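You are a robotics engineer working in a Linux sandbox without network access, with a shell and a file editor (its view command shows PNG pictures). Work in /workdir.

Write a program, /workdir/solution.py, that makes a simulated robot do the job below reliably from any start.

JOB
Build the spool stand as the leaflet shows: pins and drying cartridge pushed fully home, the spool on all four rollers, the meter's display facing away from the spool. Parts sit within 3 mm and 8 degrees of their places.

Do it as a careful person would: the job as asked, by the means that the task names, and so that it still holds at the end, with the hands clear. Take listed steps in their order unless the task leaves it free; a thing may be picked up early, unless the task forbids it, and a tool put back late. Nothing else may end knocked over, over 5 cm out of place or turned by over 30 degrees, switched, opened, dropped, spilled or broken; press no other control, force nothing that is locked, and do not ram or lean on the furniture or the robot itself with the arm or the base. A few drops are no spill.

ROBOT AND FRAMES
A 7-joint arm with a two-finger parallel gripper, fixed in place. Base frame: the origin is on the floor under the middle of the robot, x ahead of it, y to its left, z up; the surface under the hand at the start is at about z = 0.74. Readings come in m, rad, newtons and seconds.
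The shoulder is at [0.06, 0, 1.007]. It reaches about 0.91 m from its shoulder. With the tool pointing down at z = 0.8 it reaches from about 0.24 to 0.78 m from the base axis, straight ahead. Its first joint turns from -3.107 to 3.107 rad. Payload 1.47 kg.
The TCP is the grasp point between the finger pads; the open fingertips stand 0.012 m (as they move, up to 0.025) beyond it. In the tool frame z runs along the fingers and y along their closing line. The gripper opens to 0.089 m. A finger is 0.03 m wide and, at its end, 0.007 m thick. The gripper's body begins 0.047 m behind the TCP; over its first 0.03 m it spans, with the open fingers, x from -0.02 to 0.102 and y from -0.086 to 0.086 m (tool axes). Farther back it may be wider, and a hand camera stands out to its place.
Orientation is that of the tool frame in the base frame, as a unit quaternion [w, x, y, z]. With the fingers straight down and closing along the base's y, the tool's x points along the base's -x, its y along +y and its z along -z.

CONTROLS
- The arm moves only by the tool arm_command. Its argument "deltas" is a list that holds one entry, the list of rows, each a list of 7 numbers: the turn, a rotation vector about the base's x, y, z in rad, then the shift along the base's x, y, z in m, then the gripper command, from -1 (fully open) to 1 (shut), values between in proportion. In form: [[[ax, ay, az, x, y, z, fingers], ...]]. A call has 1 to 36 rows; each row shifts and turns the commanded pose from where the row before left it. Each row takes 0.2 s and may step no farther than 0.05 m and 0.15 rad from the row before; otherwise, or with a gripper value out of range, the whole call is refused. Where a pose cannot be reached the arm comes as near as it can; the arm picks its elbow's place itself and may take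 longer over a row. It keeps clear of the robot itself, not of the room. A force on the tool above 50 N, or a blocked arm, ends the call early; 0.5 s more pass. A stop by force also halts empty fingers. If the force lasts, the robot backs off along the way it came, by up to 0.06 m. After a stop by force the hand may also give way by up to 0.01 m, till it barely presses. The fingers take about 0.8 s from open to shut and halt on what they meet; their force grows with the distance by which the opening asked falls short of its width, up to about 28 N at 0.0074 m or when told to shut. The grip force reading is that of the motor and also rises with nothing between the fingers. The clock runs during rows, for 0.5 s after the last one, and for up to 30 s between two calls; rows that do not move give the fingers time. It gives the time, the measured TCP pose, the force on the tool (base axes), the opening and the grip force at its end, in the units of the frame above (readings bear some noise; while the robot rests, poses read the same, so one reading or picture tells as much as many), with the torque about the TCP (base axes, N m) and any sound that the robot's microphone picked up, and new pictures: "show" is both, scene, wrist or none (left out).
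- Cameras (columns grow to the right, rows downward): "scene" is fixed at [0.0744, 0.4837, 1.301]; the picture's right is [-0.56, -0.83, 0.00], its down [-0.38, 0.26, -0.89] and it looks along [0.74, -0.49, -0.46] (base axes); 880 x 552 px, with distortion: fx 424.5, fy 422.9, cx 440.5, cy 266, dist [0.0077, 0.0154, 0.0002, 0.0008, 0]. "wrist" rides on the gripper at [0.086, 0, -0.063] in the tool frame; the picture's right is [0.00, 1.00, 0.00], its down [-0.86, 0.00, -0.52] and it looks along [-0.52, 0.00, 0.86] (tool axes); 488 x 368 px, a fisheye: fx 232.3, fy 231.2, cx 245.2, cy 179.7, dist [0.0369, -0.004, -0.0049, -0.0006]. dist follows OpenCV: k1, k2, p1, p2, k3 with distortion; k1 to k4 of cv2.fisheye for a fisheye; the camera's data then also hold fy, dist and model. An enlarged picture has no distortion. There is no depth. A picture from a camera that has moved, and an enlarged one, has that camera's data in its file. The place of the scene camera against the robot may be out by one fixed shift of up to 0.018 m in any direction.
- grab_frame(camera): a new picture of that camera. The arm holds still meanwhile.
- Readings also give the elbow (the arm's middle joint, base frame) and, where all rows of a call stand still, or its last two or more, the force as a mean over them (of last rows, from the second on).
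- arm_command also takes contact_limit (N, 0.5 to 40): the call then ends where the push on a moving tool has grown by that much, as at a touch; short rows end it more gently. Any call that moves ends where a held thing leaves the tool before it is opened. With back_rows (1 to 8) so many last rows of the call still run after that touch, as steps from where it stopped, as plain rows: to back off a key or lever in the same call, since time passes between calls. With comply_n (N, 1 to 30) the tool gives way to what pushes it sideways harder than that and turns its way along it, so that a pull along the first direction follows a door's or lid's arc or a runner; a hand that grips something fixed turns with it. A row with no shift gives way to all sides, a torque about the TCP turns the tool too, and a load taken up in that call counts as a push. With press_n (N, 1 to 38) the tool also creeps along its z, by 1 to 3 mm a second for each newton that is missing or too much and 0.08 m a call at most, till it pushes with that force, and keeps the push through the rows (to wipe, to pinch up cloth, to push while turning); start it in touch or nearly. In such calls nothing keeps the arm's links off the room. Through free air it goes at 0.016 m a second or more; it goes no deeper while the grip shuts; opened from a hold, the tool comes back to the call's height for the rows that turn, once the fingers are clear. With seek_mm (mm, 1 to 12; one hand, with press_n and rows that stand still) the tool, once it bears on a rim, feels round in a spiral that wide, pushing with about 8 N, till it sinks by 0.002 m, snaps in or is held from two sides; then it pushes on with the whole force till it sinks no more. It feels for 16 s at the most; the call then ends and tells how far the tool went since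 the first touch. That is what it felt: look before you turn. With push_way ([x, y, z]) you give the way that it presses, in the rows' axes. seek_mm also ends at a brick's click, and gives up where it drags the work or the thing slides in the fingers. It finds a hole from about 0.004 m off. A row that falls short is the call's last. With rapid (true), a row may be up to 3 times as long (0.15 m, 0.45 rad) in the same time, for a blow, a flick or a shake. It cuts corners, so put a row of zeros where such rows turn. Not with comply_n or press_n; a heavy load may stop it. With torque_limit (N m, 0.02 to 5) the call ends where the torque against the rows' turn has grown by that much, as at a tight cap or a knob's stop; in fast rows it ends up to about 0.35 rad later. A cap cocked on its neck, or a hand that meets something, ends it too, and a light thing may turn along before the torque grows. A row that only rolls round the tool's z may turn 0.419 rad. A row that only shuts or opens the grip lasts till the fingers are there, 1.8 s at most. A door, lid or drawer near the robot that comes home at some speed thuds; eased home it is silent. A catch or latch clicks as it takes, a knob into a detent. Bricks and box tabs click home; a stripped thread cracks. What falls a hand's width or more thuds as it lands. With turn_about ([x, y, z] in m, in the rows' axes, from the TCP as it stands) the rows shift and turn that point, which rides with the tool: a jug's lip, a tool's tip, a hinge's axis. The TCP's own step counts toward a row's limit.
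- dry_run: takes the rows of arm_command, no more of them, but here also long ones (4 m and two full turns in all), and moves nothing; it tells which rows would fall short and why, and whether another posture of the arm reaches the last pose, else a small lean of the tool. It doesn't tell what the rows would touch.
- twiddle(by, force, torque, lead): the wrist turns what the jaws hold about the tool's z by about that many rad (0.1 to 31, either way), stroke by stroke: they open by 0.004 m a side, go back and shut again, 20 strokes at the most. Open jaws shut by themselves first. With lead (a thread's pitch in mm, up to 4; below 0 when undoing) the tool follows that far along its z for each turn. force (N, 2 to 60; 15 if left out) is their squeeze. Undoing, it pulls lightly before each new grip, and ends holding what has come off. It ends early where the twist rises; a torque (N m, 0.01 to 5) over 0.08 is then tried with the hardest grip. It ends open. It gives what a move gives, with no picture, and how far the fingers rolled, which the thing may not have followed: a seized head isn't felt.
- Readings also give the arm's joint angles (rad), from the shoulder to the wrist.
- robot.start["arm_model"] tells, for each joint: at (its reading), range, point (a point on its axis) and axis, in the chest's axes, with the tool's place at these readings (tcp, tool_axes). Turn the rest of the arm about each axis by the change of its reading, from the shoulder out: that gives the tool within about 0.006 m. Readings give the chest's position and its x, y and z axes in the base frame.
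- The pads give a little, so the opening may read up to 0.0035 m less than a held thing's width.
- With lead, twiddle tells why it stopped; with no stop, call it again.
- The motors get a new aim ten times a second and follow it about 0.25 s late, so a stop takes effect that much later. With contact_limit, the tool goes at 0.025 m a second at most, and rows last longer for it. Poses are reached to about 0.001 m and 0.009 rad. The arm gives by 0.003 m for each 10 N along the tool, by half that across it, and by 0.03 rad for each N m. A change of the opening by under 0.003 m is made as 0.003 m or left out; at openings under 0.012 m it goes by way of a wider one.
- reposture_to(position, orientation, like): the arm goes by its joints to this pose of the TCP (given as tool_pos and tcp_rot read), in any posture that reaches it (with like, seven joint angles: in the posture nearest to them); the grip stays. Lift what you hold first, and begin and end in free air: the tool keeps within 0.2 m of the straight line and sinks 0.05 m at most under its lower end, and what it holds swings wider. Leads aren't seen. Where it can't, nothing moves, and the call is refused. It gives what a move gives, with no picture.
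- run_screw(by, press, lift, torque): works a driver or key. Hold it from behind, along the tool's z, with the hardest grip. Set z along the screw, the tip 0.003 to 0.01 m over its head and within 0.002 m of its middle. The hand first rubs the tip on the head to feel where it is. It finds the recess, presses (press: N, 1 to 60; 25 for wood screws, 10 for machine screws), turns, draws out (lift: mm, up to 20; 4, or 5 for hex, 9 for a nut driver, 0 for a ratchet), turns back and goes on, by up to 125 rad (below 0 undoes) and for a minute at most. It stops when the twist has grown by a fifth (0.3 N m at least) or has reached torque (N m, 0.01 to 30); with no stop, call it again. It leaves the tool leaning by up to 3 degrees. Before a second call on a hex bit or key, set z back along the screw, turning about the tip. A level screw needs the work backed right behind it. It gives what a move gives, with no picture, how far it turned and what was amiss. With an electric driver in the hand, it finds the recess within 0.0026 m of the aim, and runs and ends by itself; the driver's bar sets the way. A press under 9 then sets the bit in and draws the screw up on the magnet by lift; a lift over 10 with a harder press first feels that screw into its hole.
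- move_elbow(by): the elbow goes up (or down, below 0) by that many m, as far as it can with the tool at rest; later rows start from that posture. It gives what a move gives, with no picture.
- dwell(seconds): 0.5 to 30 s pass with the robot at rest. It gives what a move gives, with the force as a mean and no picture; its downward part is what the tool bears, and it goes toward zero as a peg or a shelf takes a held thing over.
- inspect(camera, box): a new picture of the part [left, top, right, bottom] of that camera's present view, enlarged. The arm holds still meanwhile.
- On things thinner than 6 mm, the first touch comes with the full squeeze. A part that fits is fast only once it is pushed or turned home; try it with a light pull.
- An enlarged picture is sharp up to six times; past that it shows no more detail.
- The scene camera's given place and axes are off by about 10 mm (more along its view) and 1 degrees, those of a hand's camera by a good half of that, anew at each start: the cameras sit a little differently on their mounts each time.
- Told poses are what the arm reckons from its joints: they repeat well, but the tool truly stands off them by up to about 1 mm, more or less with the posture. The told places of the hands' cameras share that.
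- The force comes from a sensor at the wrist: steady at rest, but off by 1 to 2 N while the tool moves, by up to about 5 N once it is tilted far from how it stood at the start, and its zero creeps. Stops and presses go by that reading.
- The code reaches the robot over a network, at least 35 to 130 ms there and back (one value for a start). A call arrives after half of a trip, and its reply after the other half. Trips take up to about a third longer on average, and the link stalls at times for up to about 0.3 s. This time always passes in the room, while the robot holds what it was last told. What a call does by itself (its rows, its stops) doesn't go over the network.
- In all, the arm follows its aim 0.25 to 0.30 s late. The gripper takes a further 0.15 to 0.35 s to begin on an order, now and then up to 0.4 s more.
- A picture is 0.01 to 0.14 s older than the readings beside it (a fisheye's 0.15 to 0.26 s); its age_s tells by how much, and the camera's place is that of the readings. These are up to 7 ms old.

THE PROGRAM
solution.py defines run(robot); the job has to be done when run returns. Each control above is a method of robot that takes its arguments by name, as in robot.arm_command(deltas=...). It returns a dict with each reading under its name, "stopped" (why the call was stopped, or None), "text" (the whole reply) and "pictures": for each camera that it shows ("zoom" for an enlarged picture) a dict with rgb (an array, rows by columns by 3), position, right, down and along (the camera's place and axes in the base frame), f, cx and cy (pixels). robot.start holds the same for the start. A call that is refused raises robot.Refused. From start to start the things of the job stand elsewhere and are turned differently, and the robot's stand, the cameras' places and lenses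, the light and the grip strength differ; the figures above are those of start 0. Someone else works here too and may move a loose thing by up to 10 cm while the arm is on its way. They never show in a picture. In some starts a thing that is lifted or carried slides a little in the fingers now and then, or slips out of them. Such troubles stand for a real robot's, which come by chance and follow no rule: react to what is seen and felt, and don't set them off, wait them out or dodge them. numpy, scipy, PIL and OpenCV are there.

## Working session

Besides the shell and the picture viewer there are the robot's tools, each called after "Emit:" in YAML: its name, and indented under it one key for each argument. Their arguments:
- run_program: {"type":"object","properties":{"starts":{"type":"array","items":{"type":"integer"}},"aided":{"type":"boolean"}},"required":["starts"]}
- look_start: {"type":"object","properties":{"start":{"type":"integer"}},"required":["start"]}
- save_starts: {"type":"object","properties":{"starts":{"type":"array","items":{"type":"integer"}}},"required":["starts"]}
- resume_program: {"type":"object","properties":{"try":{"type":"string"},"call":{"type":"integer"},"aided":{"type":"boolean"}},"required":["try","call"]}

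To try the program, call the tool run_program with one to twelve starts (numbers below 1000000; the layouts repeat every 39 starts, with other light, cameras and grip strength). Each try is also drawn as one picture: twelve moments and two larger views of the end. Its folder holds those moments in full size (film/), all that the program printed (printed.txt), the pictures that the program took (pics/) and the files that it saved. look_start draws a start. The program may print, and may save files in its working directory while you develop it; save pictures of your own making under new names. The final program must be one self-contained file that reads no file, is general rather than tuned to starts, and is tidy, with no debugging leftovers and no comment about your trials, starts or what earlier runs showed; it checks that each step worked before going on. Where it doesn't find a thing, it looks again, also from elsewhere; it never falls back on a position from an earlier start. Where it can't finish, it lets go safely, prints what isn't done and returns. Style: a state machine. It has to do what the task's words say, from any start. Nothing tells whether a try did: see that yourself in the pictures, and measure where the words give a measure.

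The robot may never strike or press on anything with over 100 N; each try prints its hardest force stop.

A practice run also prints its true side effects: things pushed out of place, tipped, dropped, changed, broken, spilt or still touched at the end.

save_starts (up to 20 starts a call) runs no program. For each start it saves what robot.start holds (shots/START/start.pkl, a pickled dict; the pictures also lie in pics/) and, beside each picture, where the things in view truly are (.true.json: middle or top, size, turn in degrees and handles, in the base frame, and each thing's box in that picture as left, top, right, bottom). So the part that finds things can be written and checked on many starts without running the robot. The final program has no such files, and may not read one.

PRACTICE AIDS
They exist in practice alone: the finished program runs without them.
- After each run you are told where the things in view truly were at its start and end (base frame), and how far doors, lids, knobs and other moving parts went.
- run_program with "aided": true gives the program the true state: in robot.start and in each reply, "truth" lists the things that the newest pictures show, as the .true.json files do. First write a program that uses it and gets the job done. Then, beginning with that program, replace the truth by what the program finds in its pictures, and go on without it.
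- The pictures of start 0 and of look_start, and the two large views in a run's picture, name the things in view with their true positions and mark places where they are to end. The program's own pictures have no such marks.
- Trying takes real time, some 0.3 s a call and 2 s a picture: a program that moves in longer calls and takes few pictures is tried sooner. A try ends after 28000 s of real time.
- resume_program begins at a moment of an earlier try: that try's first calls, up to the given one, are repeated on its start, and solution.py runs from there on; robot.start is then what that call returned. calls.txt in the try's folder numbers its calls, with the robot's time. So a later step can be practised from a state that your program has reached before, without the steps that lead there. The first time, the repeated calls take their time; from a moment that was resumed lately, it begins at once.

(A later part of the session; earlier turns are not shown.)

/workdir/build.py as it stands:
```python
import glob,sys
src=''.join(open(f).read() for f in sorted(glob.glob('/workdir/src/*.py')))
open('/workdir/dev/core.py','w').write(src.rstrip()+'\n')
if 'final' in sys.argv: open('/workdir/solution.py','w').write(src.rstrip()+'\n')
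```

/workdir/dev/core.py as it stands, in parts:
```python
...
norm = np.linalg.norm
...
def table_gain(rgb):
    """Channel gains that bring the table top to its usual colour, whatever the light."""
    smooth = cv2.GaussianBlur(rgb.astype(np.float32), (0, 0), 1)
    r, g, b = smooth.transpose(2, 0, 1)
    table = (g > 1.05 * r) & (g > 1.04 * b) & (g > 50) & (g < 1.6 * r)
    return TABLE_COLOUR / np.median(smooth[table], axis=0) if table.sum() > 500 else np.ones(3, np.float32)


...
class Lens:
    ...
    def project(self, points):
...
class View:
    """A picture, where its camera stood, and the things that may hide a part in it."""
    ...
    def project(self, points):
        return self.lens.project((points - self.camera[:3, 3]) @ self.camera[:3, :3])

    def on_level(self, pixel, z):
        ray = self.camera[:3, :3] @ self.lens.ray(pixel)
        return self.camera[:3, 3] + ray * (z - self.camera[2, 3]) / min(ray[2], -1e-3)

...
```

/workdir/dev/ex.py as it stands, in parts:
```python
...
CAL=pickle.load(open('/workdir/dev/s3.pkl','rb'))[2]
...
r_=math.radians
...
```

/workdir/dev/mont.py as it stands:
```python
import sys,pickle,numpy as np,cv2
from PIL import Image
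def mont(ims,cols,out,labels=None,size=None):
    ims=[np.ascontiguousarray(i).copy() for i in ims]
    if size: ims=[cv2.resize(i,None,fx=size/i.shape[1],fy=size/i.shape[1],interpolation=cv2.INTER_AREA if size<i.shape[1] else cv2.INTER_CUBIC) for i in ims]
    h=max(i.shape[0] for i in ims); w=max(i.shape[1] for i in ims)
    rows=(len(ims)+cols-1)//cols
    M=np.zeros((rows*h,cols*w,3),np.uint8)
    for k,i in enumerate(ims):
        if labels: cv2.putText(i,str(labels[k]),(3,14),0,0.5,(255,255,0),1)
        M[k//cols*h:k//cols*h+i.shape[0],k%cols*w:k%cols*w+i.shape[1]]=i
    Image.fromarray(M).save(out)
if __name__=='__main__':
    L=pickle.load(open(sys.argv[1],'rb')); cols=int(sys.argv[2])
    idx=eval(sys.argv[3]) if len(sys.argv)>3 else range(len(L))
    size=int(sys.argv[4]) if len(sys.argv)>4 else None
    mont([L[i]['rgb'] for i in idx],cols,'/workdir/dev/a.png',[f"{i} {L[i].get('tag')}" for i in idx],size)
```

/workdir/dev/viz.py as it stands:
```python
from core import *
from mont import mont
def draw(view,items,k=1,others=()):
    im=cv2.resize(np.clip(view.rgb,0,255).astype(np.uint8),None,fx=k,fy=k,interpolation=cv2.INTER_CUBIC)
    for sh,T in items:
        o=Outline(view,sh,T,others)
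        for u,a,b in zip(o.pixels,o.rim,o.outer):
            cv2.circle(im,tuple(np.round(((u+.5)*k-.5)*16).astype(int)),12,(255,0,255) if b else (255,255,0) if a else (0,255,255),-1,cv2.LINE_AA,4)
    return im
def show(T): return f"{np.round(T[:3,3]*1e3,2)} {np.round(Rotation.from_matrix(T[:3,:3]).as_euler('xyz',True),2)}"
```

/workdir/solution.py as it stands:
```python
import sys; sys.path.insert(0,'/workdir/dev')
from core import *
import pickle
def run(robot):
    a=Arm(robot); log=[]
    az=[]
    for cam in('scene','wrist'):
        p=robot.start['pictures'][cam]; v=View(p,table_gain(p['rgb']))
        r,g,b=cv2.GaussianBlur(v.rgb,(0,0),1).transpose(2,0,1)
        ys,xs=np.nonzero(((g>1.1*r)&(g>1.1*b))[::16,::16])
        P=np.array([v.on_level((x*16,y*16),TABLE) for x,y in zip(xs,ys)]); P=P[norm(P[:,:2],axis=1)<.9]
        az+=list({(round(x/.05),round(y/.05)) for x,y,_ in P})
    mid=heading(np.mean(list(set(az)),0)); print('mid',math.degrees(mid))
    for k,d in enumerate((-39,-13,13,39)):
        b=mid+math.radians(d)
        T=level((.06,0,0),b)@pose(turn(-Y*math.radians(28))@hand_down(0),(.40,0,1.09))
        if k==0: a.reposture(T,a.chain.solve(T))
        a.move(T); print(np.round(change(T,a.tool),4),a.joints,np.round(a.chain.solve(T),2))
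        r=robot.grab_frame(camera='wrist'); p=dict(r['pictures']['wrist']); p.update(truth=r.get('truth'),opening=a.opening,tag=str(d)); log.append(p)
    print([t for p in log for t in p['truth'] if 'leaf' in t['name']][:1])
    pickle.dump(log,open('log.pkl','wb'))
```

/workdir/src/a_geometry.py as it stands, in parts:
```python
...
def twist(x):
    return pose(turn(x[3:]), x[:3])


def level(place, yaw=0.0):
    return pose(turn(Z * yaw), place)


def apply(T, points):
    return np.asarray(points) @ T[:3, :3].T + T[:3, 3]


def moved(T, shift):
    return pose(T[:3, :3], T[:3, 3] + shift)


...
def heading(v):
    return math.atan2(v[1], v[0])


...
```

Emit:
run_program:
  starts: [0,4,9,36]
  aided: true

```text
start 0: the program ran to its end; ended at 11 s after 9 calls; force stops 0; side effects: none; picture: runs/015_start0/film.png
truly, at the start (base frame, m): roller stand base middle [0.468, -0.073, 0.766], turned -93.0 degrees; orange roller middle [0.33, 0.058, 0.764], turned 1.0 degrees; yellow axle pin middle [0.329, 0.127, 0.764], turned 91.0 degrees; orange roller middle [0.386, 0.058, 0.764], turned 1.0 degrees; yellow axle pin middle [0.385, 0.127, 0.764], turned 91.0 degrees; orange roller middle [0.331, -0.196, 0.764], turned 2.0 degrees; yellow axle pin middle [0.333, -0.265, 0.764], turned 92.0 degrees; orange roller middle [0.387, -0.194, 0.764], turned 2.0 degrees; yellow axle pin middle [0.389, -0.263, 0.764], turned 92.0 degrees; small red spool middle [0.6, 0.188, 0.828], turned -91.0 degrees; white drying cartridge middle [0.505, -0.227, 0.776], turned 73.0 degrees; green filament guide middle [0.441, -0.385, 0.782], turned -79.0 degrees; damp meter middle [0.6, -0.402, 0.756], turned -148.0 degrees; roller holder middle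 [0.358, 0.098, 0.751], turned -89.0 degrees; cartridge rest middle [0.506, -0.223, 0.748], turned -107.0 degrees; spool chock middle [0.6, 0.188, 0.756], turned -88.0 degrees
truly, at the end (base frame, m): roller stand base middle [0.468, -0.073, 0.766], turned -93.0 degrees; orange roller middle [0.33, 0.058, 0.764], turned 1.0 degrees; yellow axle pin middle [0.329, 0.127, 0.764], turned 91.0 degrees; orange roller middle [0.386, 0.058, 0.764], turned 1.0 degrees; yellow axle pin middle [0.385, 0.127, 0.764], turned 91.0 degrees; orange roller middle [0.331, -0.196, 0.764], turned 2.0 degrees; yellow axle pin middle [0.333, -0.265, 0.764], turned 92.0 degrees; orange roller middle [0.387, -0.194, 0.764], turned 2.0 degrees; yellow axle pin middle [0.389, -0.263, 0.764], turned 92.0 degrees; small red spool middle [0.6, 0.188, 0.828], turned -91.0 degrees; white drying cartridge middle [0.505, -0.227, 0.776], turned 73.0 degrees; green filament guide middle [0.441, -0.385, 0.782], turned -79.0 degrees; damp meter middle [0.6, -0.402, 0.756], turned -148.0 degrees; roller holder middle [0.358, 0.098, 0.751], turned -89.0 degrees; spool chock middle [0.6, 0.188, 0.756], turned -88.0 degrees
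mid -5.104961512973212
[0.0004 0.0009 0.0004 0.0006 0.0027 0.0008] [-0.756 -0.644 -0.009  2.438 -0.012  0.86   0.012] [-0.77 -0.64  0.    2.44 -0.    0.86  0.  ]
[ 0.0005  0.0008 -0.0005 -0.0001 -0.0022 -0.0006] [-0.461 -0.649  0.117  2.44   0.115  0.86  -0.087] [-0.32 -0.64  0.    2.44 -0.    0.86  0.  ]
[-0.0003  0.0003 -0.0003  0.0005 -0.0056  0.0025] [-0.185 -0.672  0.253  2.44   0.257  0.876 -0.202] [ 0.14 -0.64  0.    2.44 -0.    0.86  0.  ]
[-0.0001  0.0004  0.     -0.0007 -0.0015  0.0001] [ 0.11  -0.698  0.372  2.424  0.377  0.915 -0.293] [ 0.59 -0.64  0.    2.44 -0.    0.86  0.  ]
[]

start 4: the program ran to its end; ended at 10 s after 9 calls; force stops 0; side effects: none; picture: runs/015_start4/film.png
truly, at the start (base frame, m): roller stand base middle [0.456, 0.51, 0.766], turned -159.0 degrees; orange roller middle [0.199, 0.446, 0.764], turned 45.0 degrees; yellow axle pin middle [0.151, 0.495, 0.764], turned 135.0 degrees; orange roller middle [0.239, 0.486, 0.764], turned 45.0 degrees; yellow axle pin middle [0.191, 0.535, 0.764], turned 135.0 degrees; orange roller middle [0.464, 0.25, 0.764], turned 56.0 degrees; yellow axle pin middle [0.522, 0.212, 0.764], turned 147.0 degrees; orange roller middle [0.495, 0.297, 0.764], turned 56.0 degrees; yellow axle pin middle [0.553, 0.259, 0.764], turned 147.0 degrees; small red spool middle [0.322, 0.629, 0.828], turned -54.0 degrees; white drying cartridge middle [0.666, 0.38, 0.776], turned 105.0 degrees; green filament guide middle [0.671, 0.169, 0.782], turned -22.0 degrees; damp meter middle [0.289, 0.345, 0.756], turned -134.0 degrees; roller holder middle [0.513, 0.251, 0.751], turned -33.0 degrees; guide holder middle [0.66, 0.141, 0.746], turned -22.0 degrees
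truly, at the end (base frame, m): roller stand base middle [0.456, 0.51, 0.766], turned -159.0 degrees; orange roller middle [0.199, 0.446, 0.764], turned 45.0 degrees; yellow axle pin middle [0.151, 0.495, 0.764], turned 135.0 degrees; orange roller middle [0.239, 0.486, 0.764], turned 45.0 degrees; yellow axle pin middle [0.191, 0.535, 0.764], turned 135.0 degrees; orange roller middle [0.464, 0.25, 0.764], turned 56.0 degrees; yellow axle pin middle [0.522, 0.212, 0.764], turned 147.0 degrees; orange roller middle [0.495, 0.297, 0.764], turned 56.0 degrees; yellow axle pin middle [0.553, 0.259, 0.764], turned 147.0 degrees; small red spool middle [0.322, 0.629, 0.828], turned -54.0 degrees; white drying cartridge middle [0.666, 0.38, 0.776], turned 105.0 degrees; green filament guide middle [0.671, 0.169, 0.782], turned -22.0 degrees; damp meter middle [0.289, 0.345, 0.756], turned -134.0 degrees; roller holder middle [0.191, 0.495, 0.751], turned -45.0 degrees; spool chock middle [0.322, 0.629, 0.756], turned -51.0 degrees
mid 30.081534213348984
[ 0.0007 -0.0003  0.0008 -0.0046  0.0049  0.0017] [-0.15  -0.639 -0.003  2.433 -0.009  0.864  0.005] [-0.16 -0.64  0.    2.44  0.    0.86 -0.  ]
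[-0.0002 -0.0003  0.0008 -0.0082  0.0034 -0.002 ] [ 0.131 -0.649  0.134  2.431  0.122  0.871 -0.096] [ 0.3  -0.64  0.    2.44  0.    0.86 -0.  ]
[-0.0001  0.0004  0.0012 -0.0006 -0.0025 -0.0006] [ 0.415 -0.672  0.264  2.431  0.26   0.883 -0.202] [ 0.75 -0.65  0.    2.44 -0.    0.86 -0.  ]
[-0.0004 -0.0002  0.0005  0.0032 -0.0026  0.0026] [ 0.705 -0.707  0.386  2.426  0.396  0.916 -0.311] [ 1.21 -0.64  0.    2.44 -0.    0.86  0.  ]
[]

start 9: the program ran to its end; ended at 11 s after 9 calls; force stops 0; side effects: none; picture: runs/015_start9/film.png
truly, at the start (base frame, m): roller stand base middle [0.312, 0.4, 0.766], turned 28.0 degrees; orange roller middle [0.137, 0.502, 0.764], turned 64.0 degrees; yellow axle pin middle [0.076, 0.533, 0.764], turned 153.0 degrees; orange roller middle [0.163, 0.552, 0.764], turned 64.0 degrees; yellow axle pin middle [0.101, 0.583, 0.764], turned 153.0 degrees; orange roller middle [0.374, 0.202, 0.764], turned 47.0 degrees; yellow axle pin middle [0.425, 0.155, 0.764], turned 137.0 degrees; orange roller middle [0.412, 0.243, 0.764], turned 47.0 degrees; yellow axle pin middle [0.463, 0.196, 0.764], turned 137.0 degrees; small red spool middle [0.259, 0.631, 0.828], turned -55.0 degrees; white drying cartridge middle [0.596, 0.42, 0.776], turned 175.0 degrees; green filament guide middle [0.603, 0.144, 0.782], turned -21.0 degrees; damp meter middle [0.535, 0.266, 0.756], turned -123.0 degrees; roller holder middle [0.423, 0.196, 0.751], turned -43.0 degrees; cartridge rest middle [0.591, 0.42, 0.748], turned -5.0 degrees; guide holder middle [0.592, 0.116, 0.746], turned -21.0 degrees
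truly, at the end (base frame, m): roller stand base middle [0.312, 0.4, 0.766], turned 28.0 degrees; orange roller middle [0.137, 0.502, 0.764], turned 64.0 degrees; yellow axle pin middle [0.076, 0.533, 0.764], turned 153.0 degrees; orange roller middle [0.163, 0.552, 0.764], turned 64.0 degrees; yellow axle pin middle [0.101, 0.583, 0.764], turned 153.0 degrees; orange roller middle [0.374, 0.202, 0.764], turned 47.0 degrees; yellow axle pin middle [0.425, 0.155, 0.764], turned 137.0 degrees; orange roller middle [0.412, 0.243, 0.764], turned 47.0 degrees; yellow axle pin middle [0.463, 0.196, 0.764], turned 137.0 degrees; small red spool middle [0.259, 0.631, 0.828], turned -55.0 degrees; white drying cartridge middle [0.596, 0.42, 0.776], turned 175.0 degrees; green filament guide middle [0.603, 0.144, 0.782], turned -21.0 degrees; damp meter middle [0.535, 0.266, 0.756], turned -123.0 degrees; roller holder middle [0.114, 0.545, 0.751], turned -27.0 degrees; spool chock middle [0.259, 0.631, 0.756], turned -52.0 degrees
mid 39.59936297408392
[ 0.0003 -0.0001  0.     -0.0087 -0.0003 -0.0003] [-0.007 -0.644  0.017  2.44   0.005  0.857 -0.005] [ 0.01 -0.64  0.    2.44 -0.    0.86  0.  ]
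[ 0.0001  0.      0.     -0.0018  0.0003  0.0014] [ 0.276 -0.653  0.15   2.436  0.145  0.867 -0.113] [ 0.46 -0.64  0.    2.44 -0.    0.86  0.  ]
[-0.0005  0.0004  0.0004 -0.0068 -0.0014  0.0006] [ 0.559 -0.672  0.283  2.428  0.278  0.894 -0.216] [ 0.92 -0.64  0.    2.44 -0.    0.86  0.  ]
[-0.0004 -0.      0.0001 -0.0051 -0.0017  0.0027] [ 0.843 -0.707  0.405  2.417  0.412  0.932 -0.325] [ 1.37 -0.64  0.    2.44  0.    0.86 -0.  ]
[]

start 36: the program ran to its end; ended at 11 s after 9 calls; force stops 0; side effects: none; picture: runs/015_start36/film.png
truly, at the start (base frame, m): roller stand base middle [0.527, 0.385, 0.766], turned 139.0 degrees; orange roller middle [0.358, 0.497, 0.764], turned 80.0 degrees; yellow axle pin middle [0.29, 0.51, 0.764], turned 169.0 degrees; orange roller middle [0.368, 0.552, 0.764], turned 80.0 degrees; yellow axle pin middle [0.3, 0.565, 0.764], turned 169.0 degrees; orange roller middle [0.528, 0.21, 0.764], turned 47.0 degrees; yellow axle pin middle [0.579, 0.163, 0.764], turned 137.0 degrees; orange roller middle [0.566, 0.251, 0.764], turned 47.0 degrees; yellow axle pin middle [0.617, 0.204, 0.764], turned 137.0 degrees; small red spool middle [0.505, 0.6, 0.828], turned -80.0 degrees; white drying cartridge middle [0.724, 0.421, 0.776], turned 146.0 degrees; green filament guide middle [0.708, 0.126, 0.782], turned -22.0 degrees; damp meter middle [0.636, 0.13, 0.756], turned -55.0 degrees; roller holder middle [0.577, 0.203, 0.751], turned -43.0 degrees; guide holder middle [0.697, 0.098, 0.746], turned -22.0 degrees; cartridge rest middle [0.72, 0.423, 0.748], turned -34.0 degrees
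truly, at the end (base frame, m): roller stand base middle [0.527, 0.385, 0.766], turned 139.0 degrees; orange roller middle [0.358, 0.497, 0.764], turned 80.0 degrees; yellow axle pin middle [0.29, 0.51, 0.764], turned 169.0 degrees; orange roller middle [0.368, 0.552, 0.764], turned 80.0 degrees; yellow axle pin middle [0.3, 0.565, 0.764], turned 169.0 degrees; orange roller middle [0.528, 0.21, 0.764], turned 47.0 degrees; yellow axle pin middle [0.579, 0.163, 0.764], turned 137.0 degrees; orange roller middle [0.566, 0.251, 0.764], turned 47.0 degrees; yellow axle pin middle [0.617, 0.204, 0.764], turned 137.0 degrees; small red spool middle [0.505, 0.6, 0.828], turned -80.0 degrees; white drying cartridge middle [0.724, 0.421, 0.776], turned 146.0 degrees; green filament guide middle [0.708, 0.126, 0.782], turned -22.0 degrees; damp meter middle [0.636, 0.13, 0.756], turned -55.0 degrees; roller holder middle [0.324, 0.532, 0.751], turned -11.0 degrees
mid 36.68210288960628
[ 0.0001  0.0002  0.0002 -0.0045 -0.0041  0.0002] [-4.700e-02 -6.480e-01  7.000e-03  2.443e+00  2.000e-03  8.520e-01
 -5.000e-03] [-0.04 -0.64  0.    2.44  0.    0.86 -0.  ]
[-0.0007  0.0007 -0.0004 -0.0002 -0.0023 -0.0027] [ 0.236 -0.654  0.145  2.44   0.138  0.862 -0.103] [ 0.41 -0.65  0.    2.44  0.    0.86 -0.  ]
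[-0.0004  0.0005 -0.0005  0.0067 -0.0051  0.004 ] [ 0.524 -0.675  0.271  2.44   0.276  0.876 -0.218] [ 0.87 -0.65  0.    2.44 -0.    0.86 -0.  ]
[-0.0007  0.0004 -0.0004 -0.0008 -0.0001 -0.0014] [ 0.806 -0.707  0.398  2.424  0.407  0.92  -0.314] [ 1.32 -0.65  0.    2.44 -0.    0.86 -0.  ]
[]
```

```bash
cd /workdir; python3 - <<'E'
import pickle,sys
sys.path.insert(0,'dev')
from mont import mont
L=[p for s in(0,9,36) for p in pickle.load(open(f'runs/015_start{s}/log.pkl','rb'))]
mont([p['rgb'] for p in L],4,'dev/a.png')
print({t['name'] for p in L for t in p['truth']})
E
grep -l leaflet runs/*/printed.txt; python3 - <<'E'
import pickle,glob
for f in glob.glob('/workdir/runs/0*/log.pkl'):
    try:
        for p in pickle.load(open(f,'rb')):
            for t in p.get('truth') or []:
                if 'leaf' in t['name']: print(f,t); raise StopIteration
    except StopIteration: pass
E
```

```text
{'guide holder', 'yellow axle pin', 'green filament guide', 'small red spool', 'damp meter', 'cartridge rest', 'roller holder', 'roller stand base', 'orange roller', 'white drying cartridge', 'spool chock'}
```

View /workdir/dev/a.png

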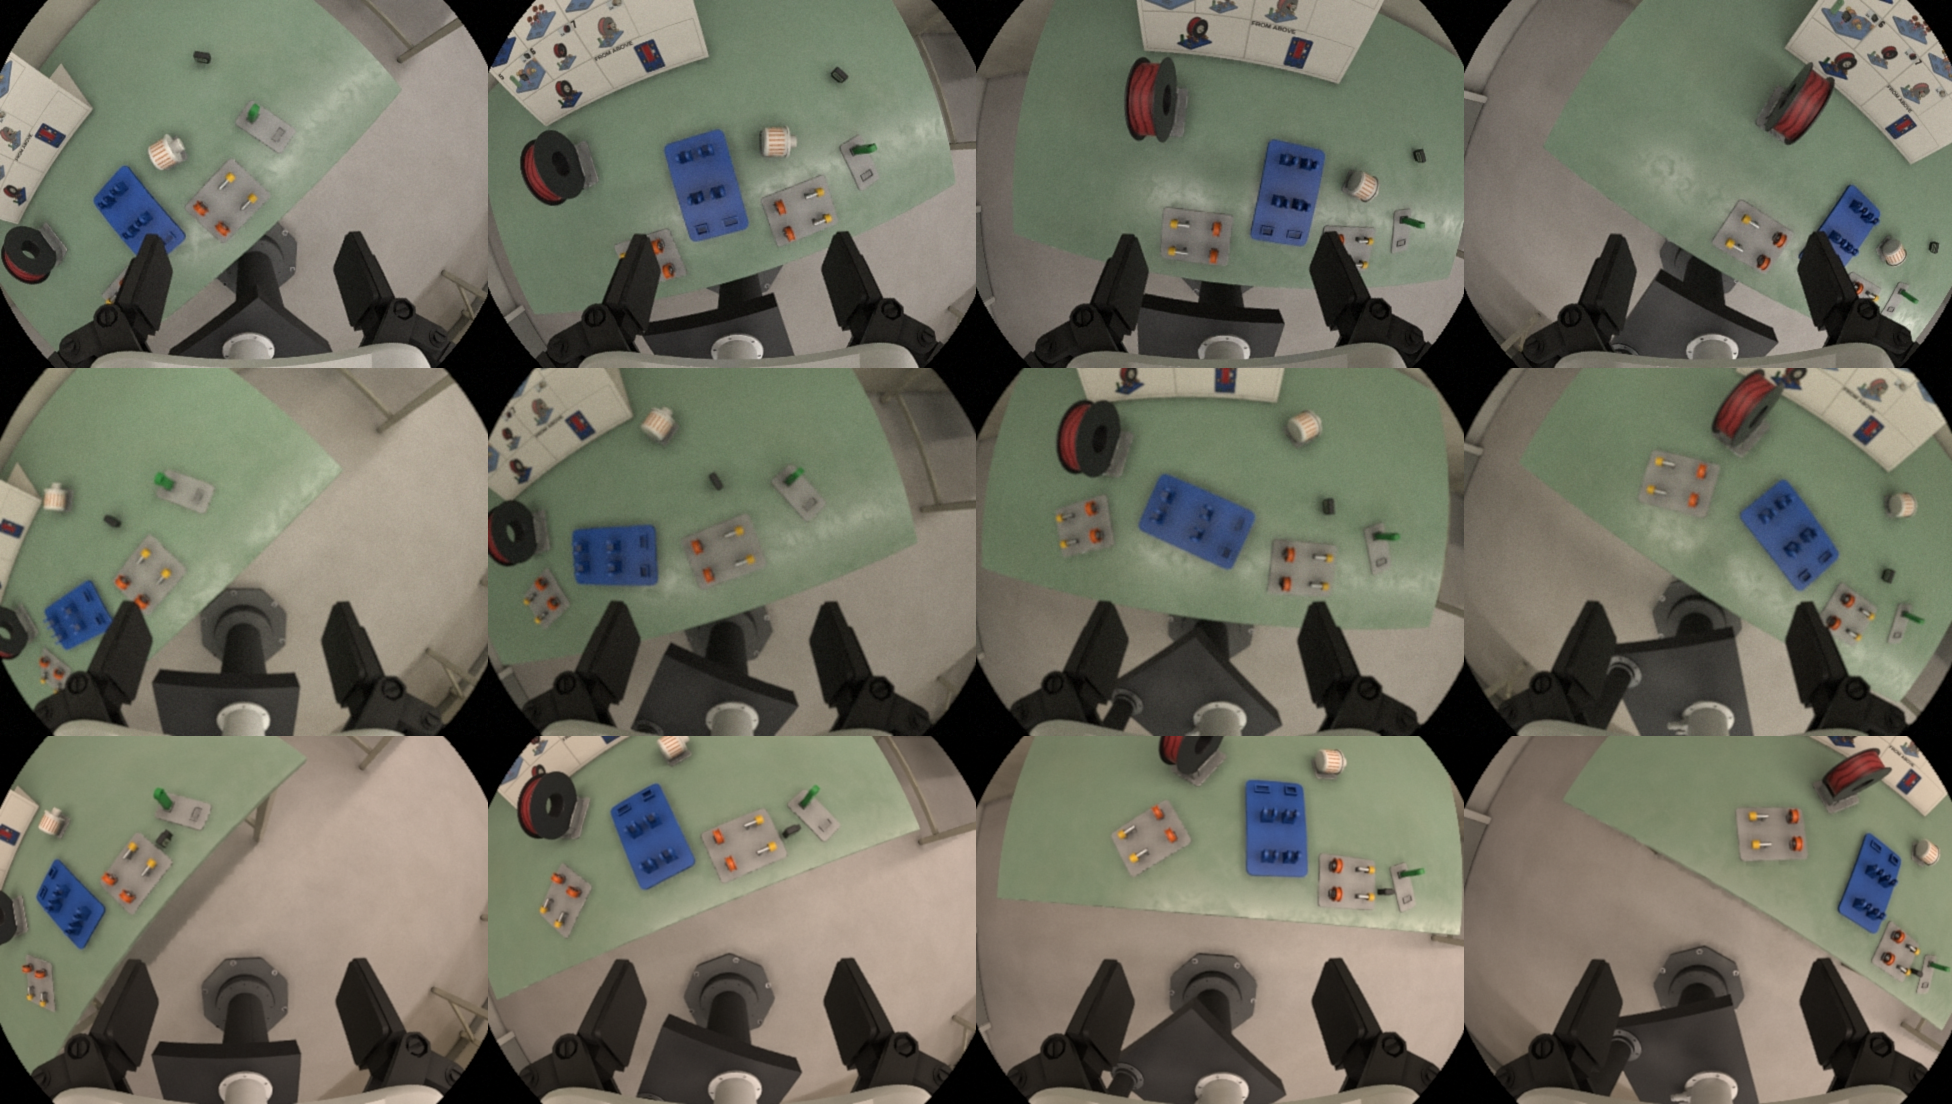

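```bash
cd /workdir/dev; python3 - <<'E'
from ex import *
from mont import mont
from scipy.optimize import least_squares
L=pickle.load(open('../runs/015_start0/log.pkl','rb'))
v=View(L[2],table_gain(L[2]['rgb']),twist(CAL))
a,b=v.on_level((168,48),.74),v.on_level((362,83),.74); print(a,b,norm(a-b),math.degrees(heading(b-a)))
st=pickle.load(open('../shots/0/start.pkl','rb')); s=View(st['pictures']['scene'],1.)
px=np.array([[308,208],[477,178],[351,350]])
def res(x):
    W,H,th,d=x[:4]; T=level((a+b)/2,heading(b-a)); T=moved(T,T[:3,1]*d)
    P=apply(T,np.array([[-W/2,H*math.sin(th),H*math.cos(th)],[W/2,H*math.sin(th),H*math.cos(th)],[-W/2,0,0]]))
    return np.r_[(s.project(P)+x[4:]-px).ravel(),(W-norm(a-b))*1e3,d*1e3]
r=least_squares(res,[.4,.29,.4,0,0,0]); print(r.x,math.degrees(r.x[2]),r.fun)
for n in (9,36,4):
    L=pickle.load(open(f'../runs/015_start{n}/log.pkl','rb'))
    if n==9:
        v=View(L[2],1.); a,b=v.on_level((106,32),.74),v.on_level((301,33),.74); print(a,b,norm(a-b))
E
```

```text
[0.741 0.263 0.74 ] [ 0.722 -0.162  0.74 ] 0.4257413127468168 -92.4469604412806
[ 0.426  0.305  0.62   0.     3.755 -7.547] 35.51372191074527 [ 0.302  0.485 -0.217 -0.638 -0.084  0.153  0.035  0.027]
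[0.267 0.823 0.74 ] [0.604 0.514 0.74 ] 0.4574615700169773
```

```bash
cd /workdir
python3 - <<'E'
import pickle,sys
sys.path.insert(0,'dev')
from core import *
from mont import mont
L=pickle.load(open('runs/008_start0/log.pkl','rb'))
mont([L[i]['rgb'] for i in (22,25,26,29,31,32,33,34,36,38)],5,'dev/a.png',size=330)
for s in (0,4,9,36):
    out={}
    for p in pickle.load(open(f'runs/015_start{s}/log.pkl','rb'))[1:3]:
        v=View(p,table_gain(p['rgb']))
        for t in p['truth']:
            if t['name'] in('white drying cartridge','roller holder','damp meter'):
                u=v.project(np.array(t['centre'])); x,y=u.astype(int); k=3 if 'meter' in t['name'] else 7
                if 8<x<480 and 8<y<360: out.setdefault(t['name'],[]).append(np.percentile(v.rgb[y-k:y+k+1,x-k:x+k+1].reshape(-1,3),70,axis=0).round().astype(int).tolist())
    print(s,out)
E
```

```text
0 {'white drying cartridge': [[209, 197, 168], [216, 207, 179]], 'damp meter': [[62, 72, 58], [66, 78, 63]], 'roller holder': [[149, 155, 144], [42, 42, 38], [133, 139, 127]]}
4 {'white drying cartridge': [[168, 163, 141], [168, 162, 138]], 'damp meter': [[55, 57, 52], [70, 73, 67]], 'roller holder': [[135, 141, 129], [138, 145, 132], [120, 126, 114]]}
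9 {'white drying cartridge': [[202, 194, 168], [212, 202, 178]], 'damp meter': [[59, 65, 57], [59, 62, 55]], 'roller holder': [[132, 137, 126], [145, 150, 139]]}
36 {'white drying cartridge': [[202, 195, 171], [214, 207, 182]], 'damp meter': [[89, 106, 87], [100, 114, 97]], 'roller holder': [[149, 156, 144], [135, 141, 129], [157, 163, 150]]}
```

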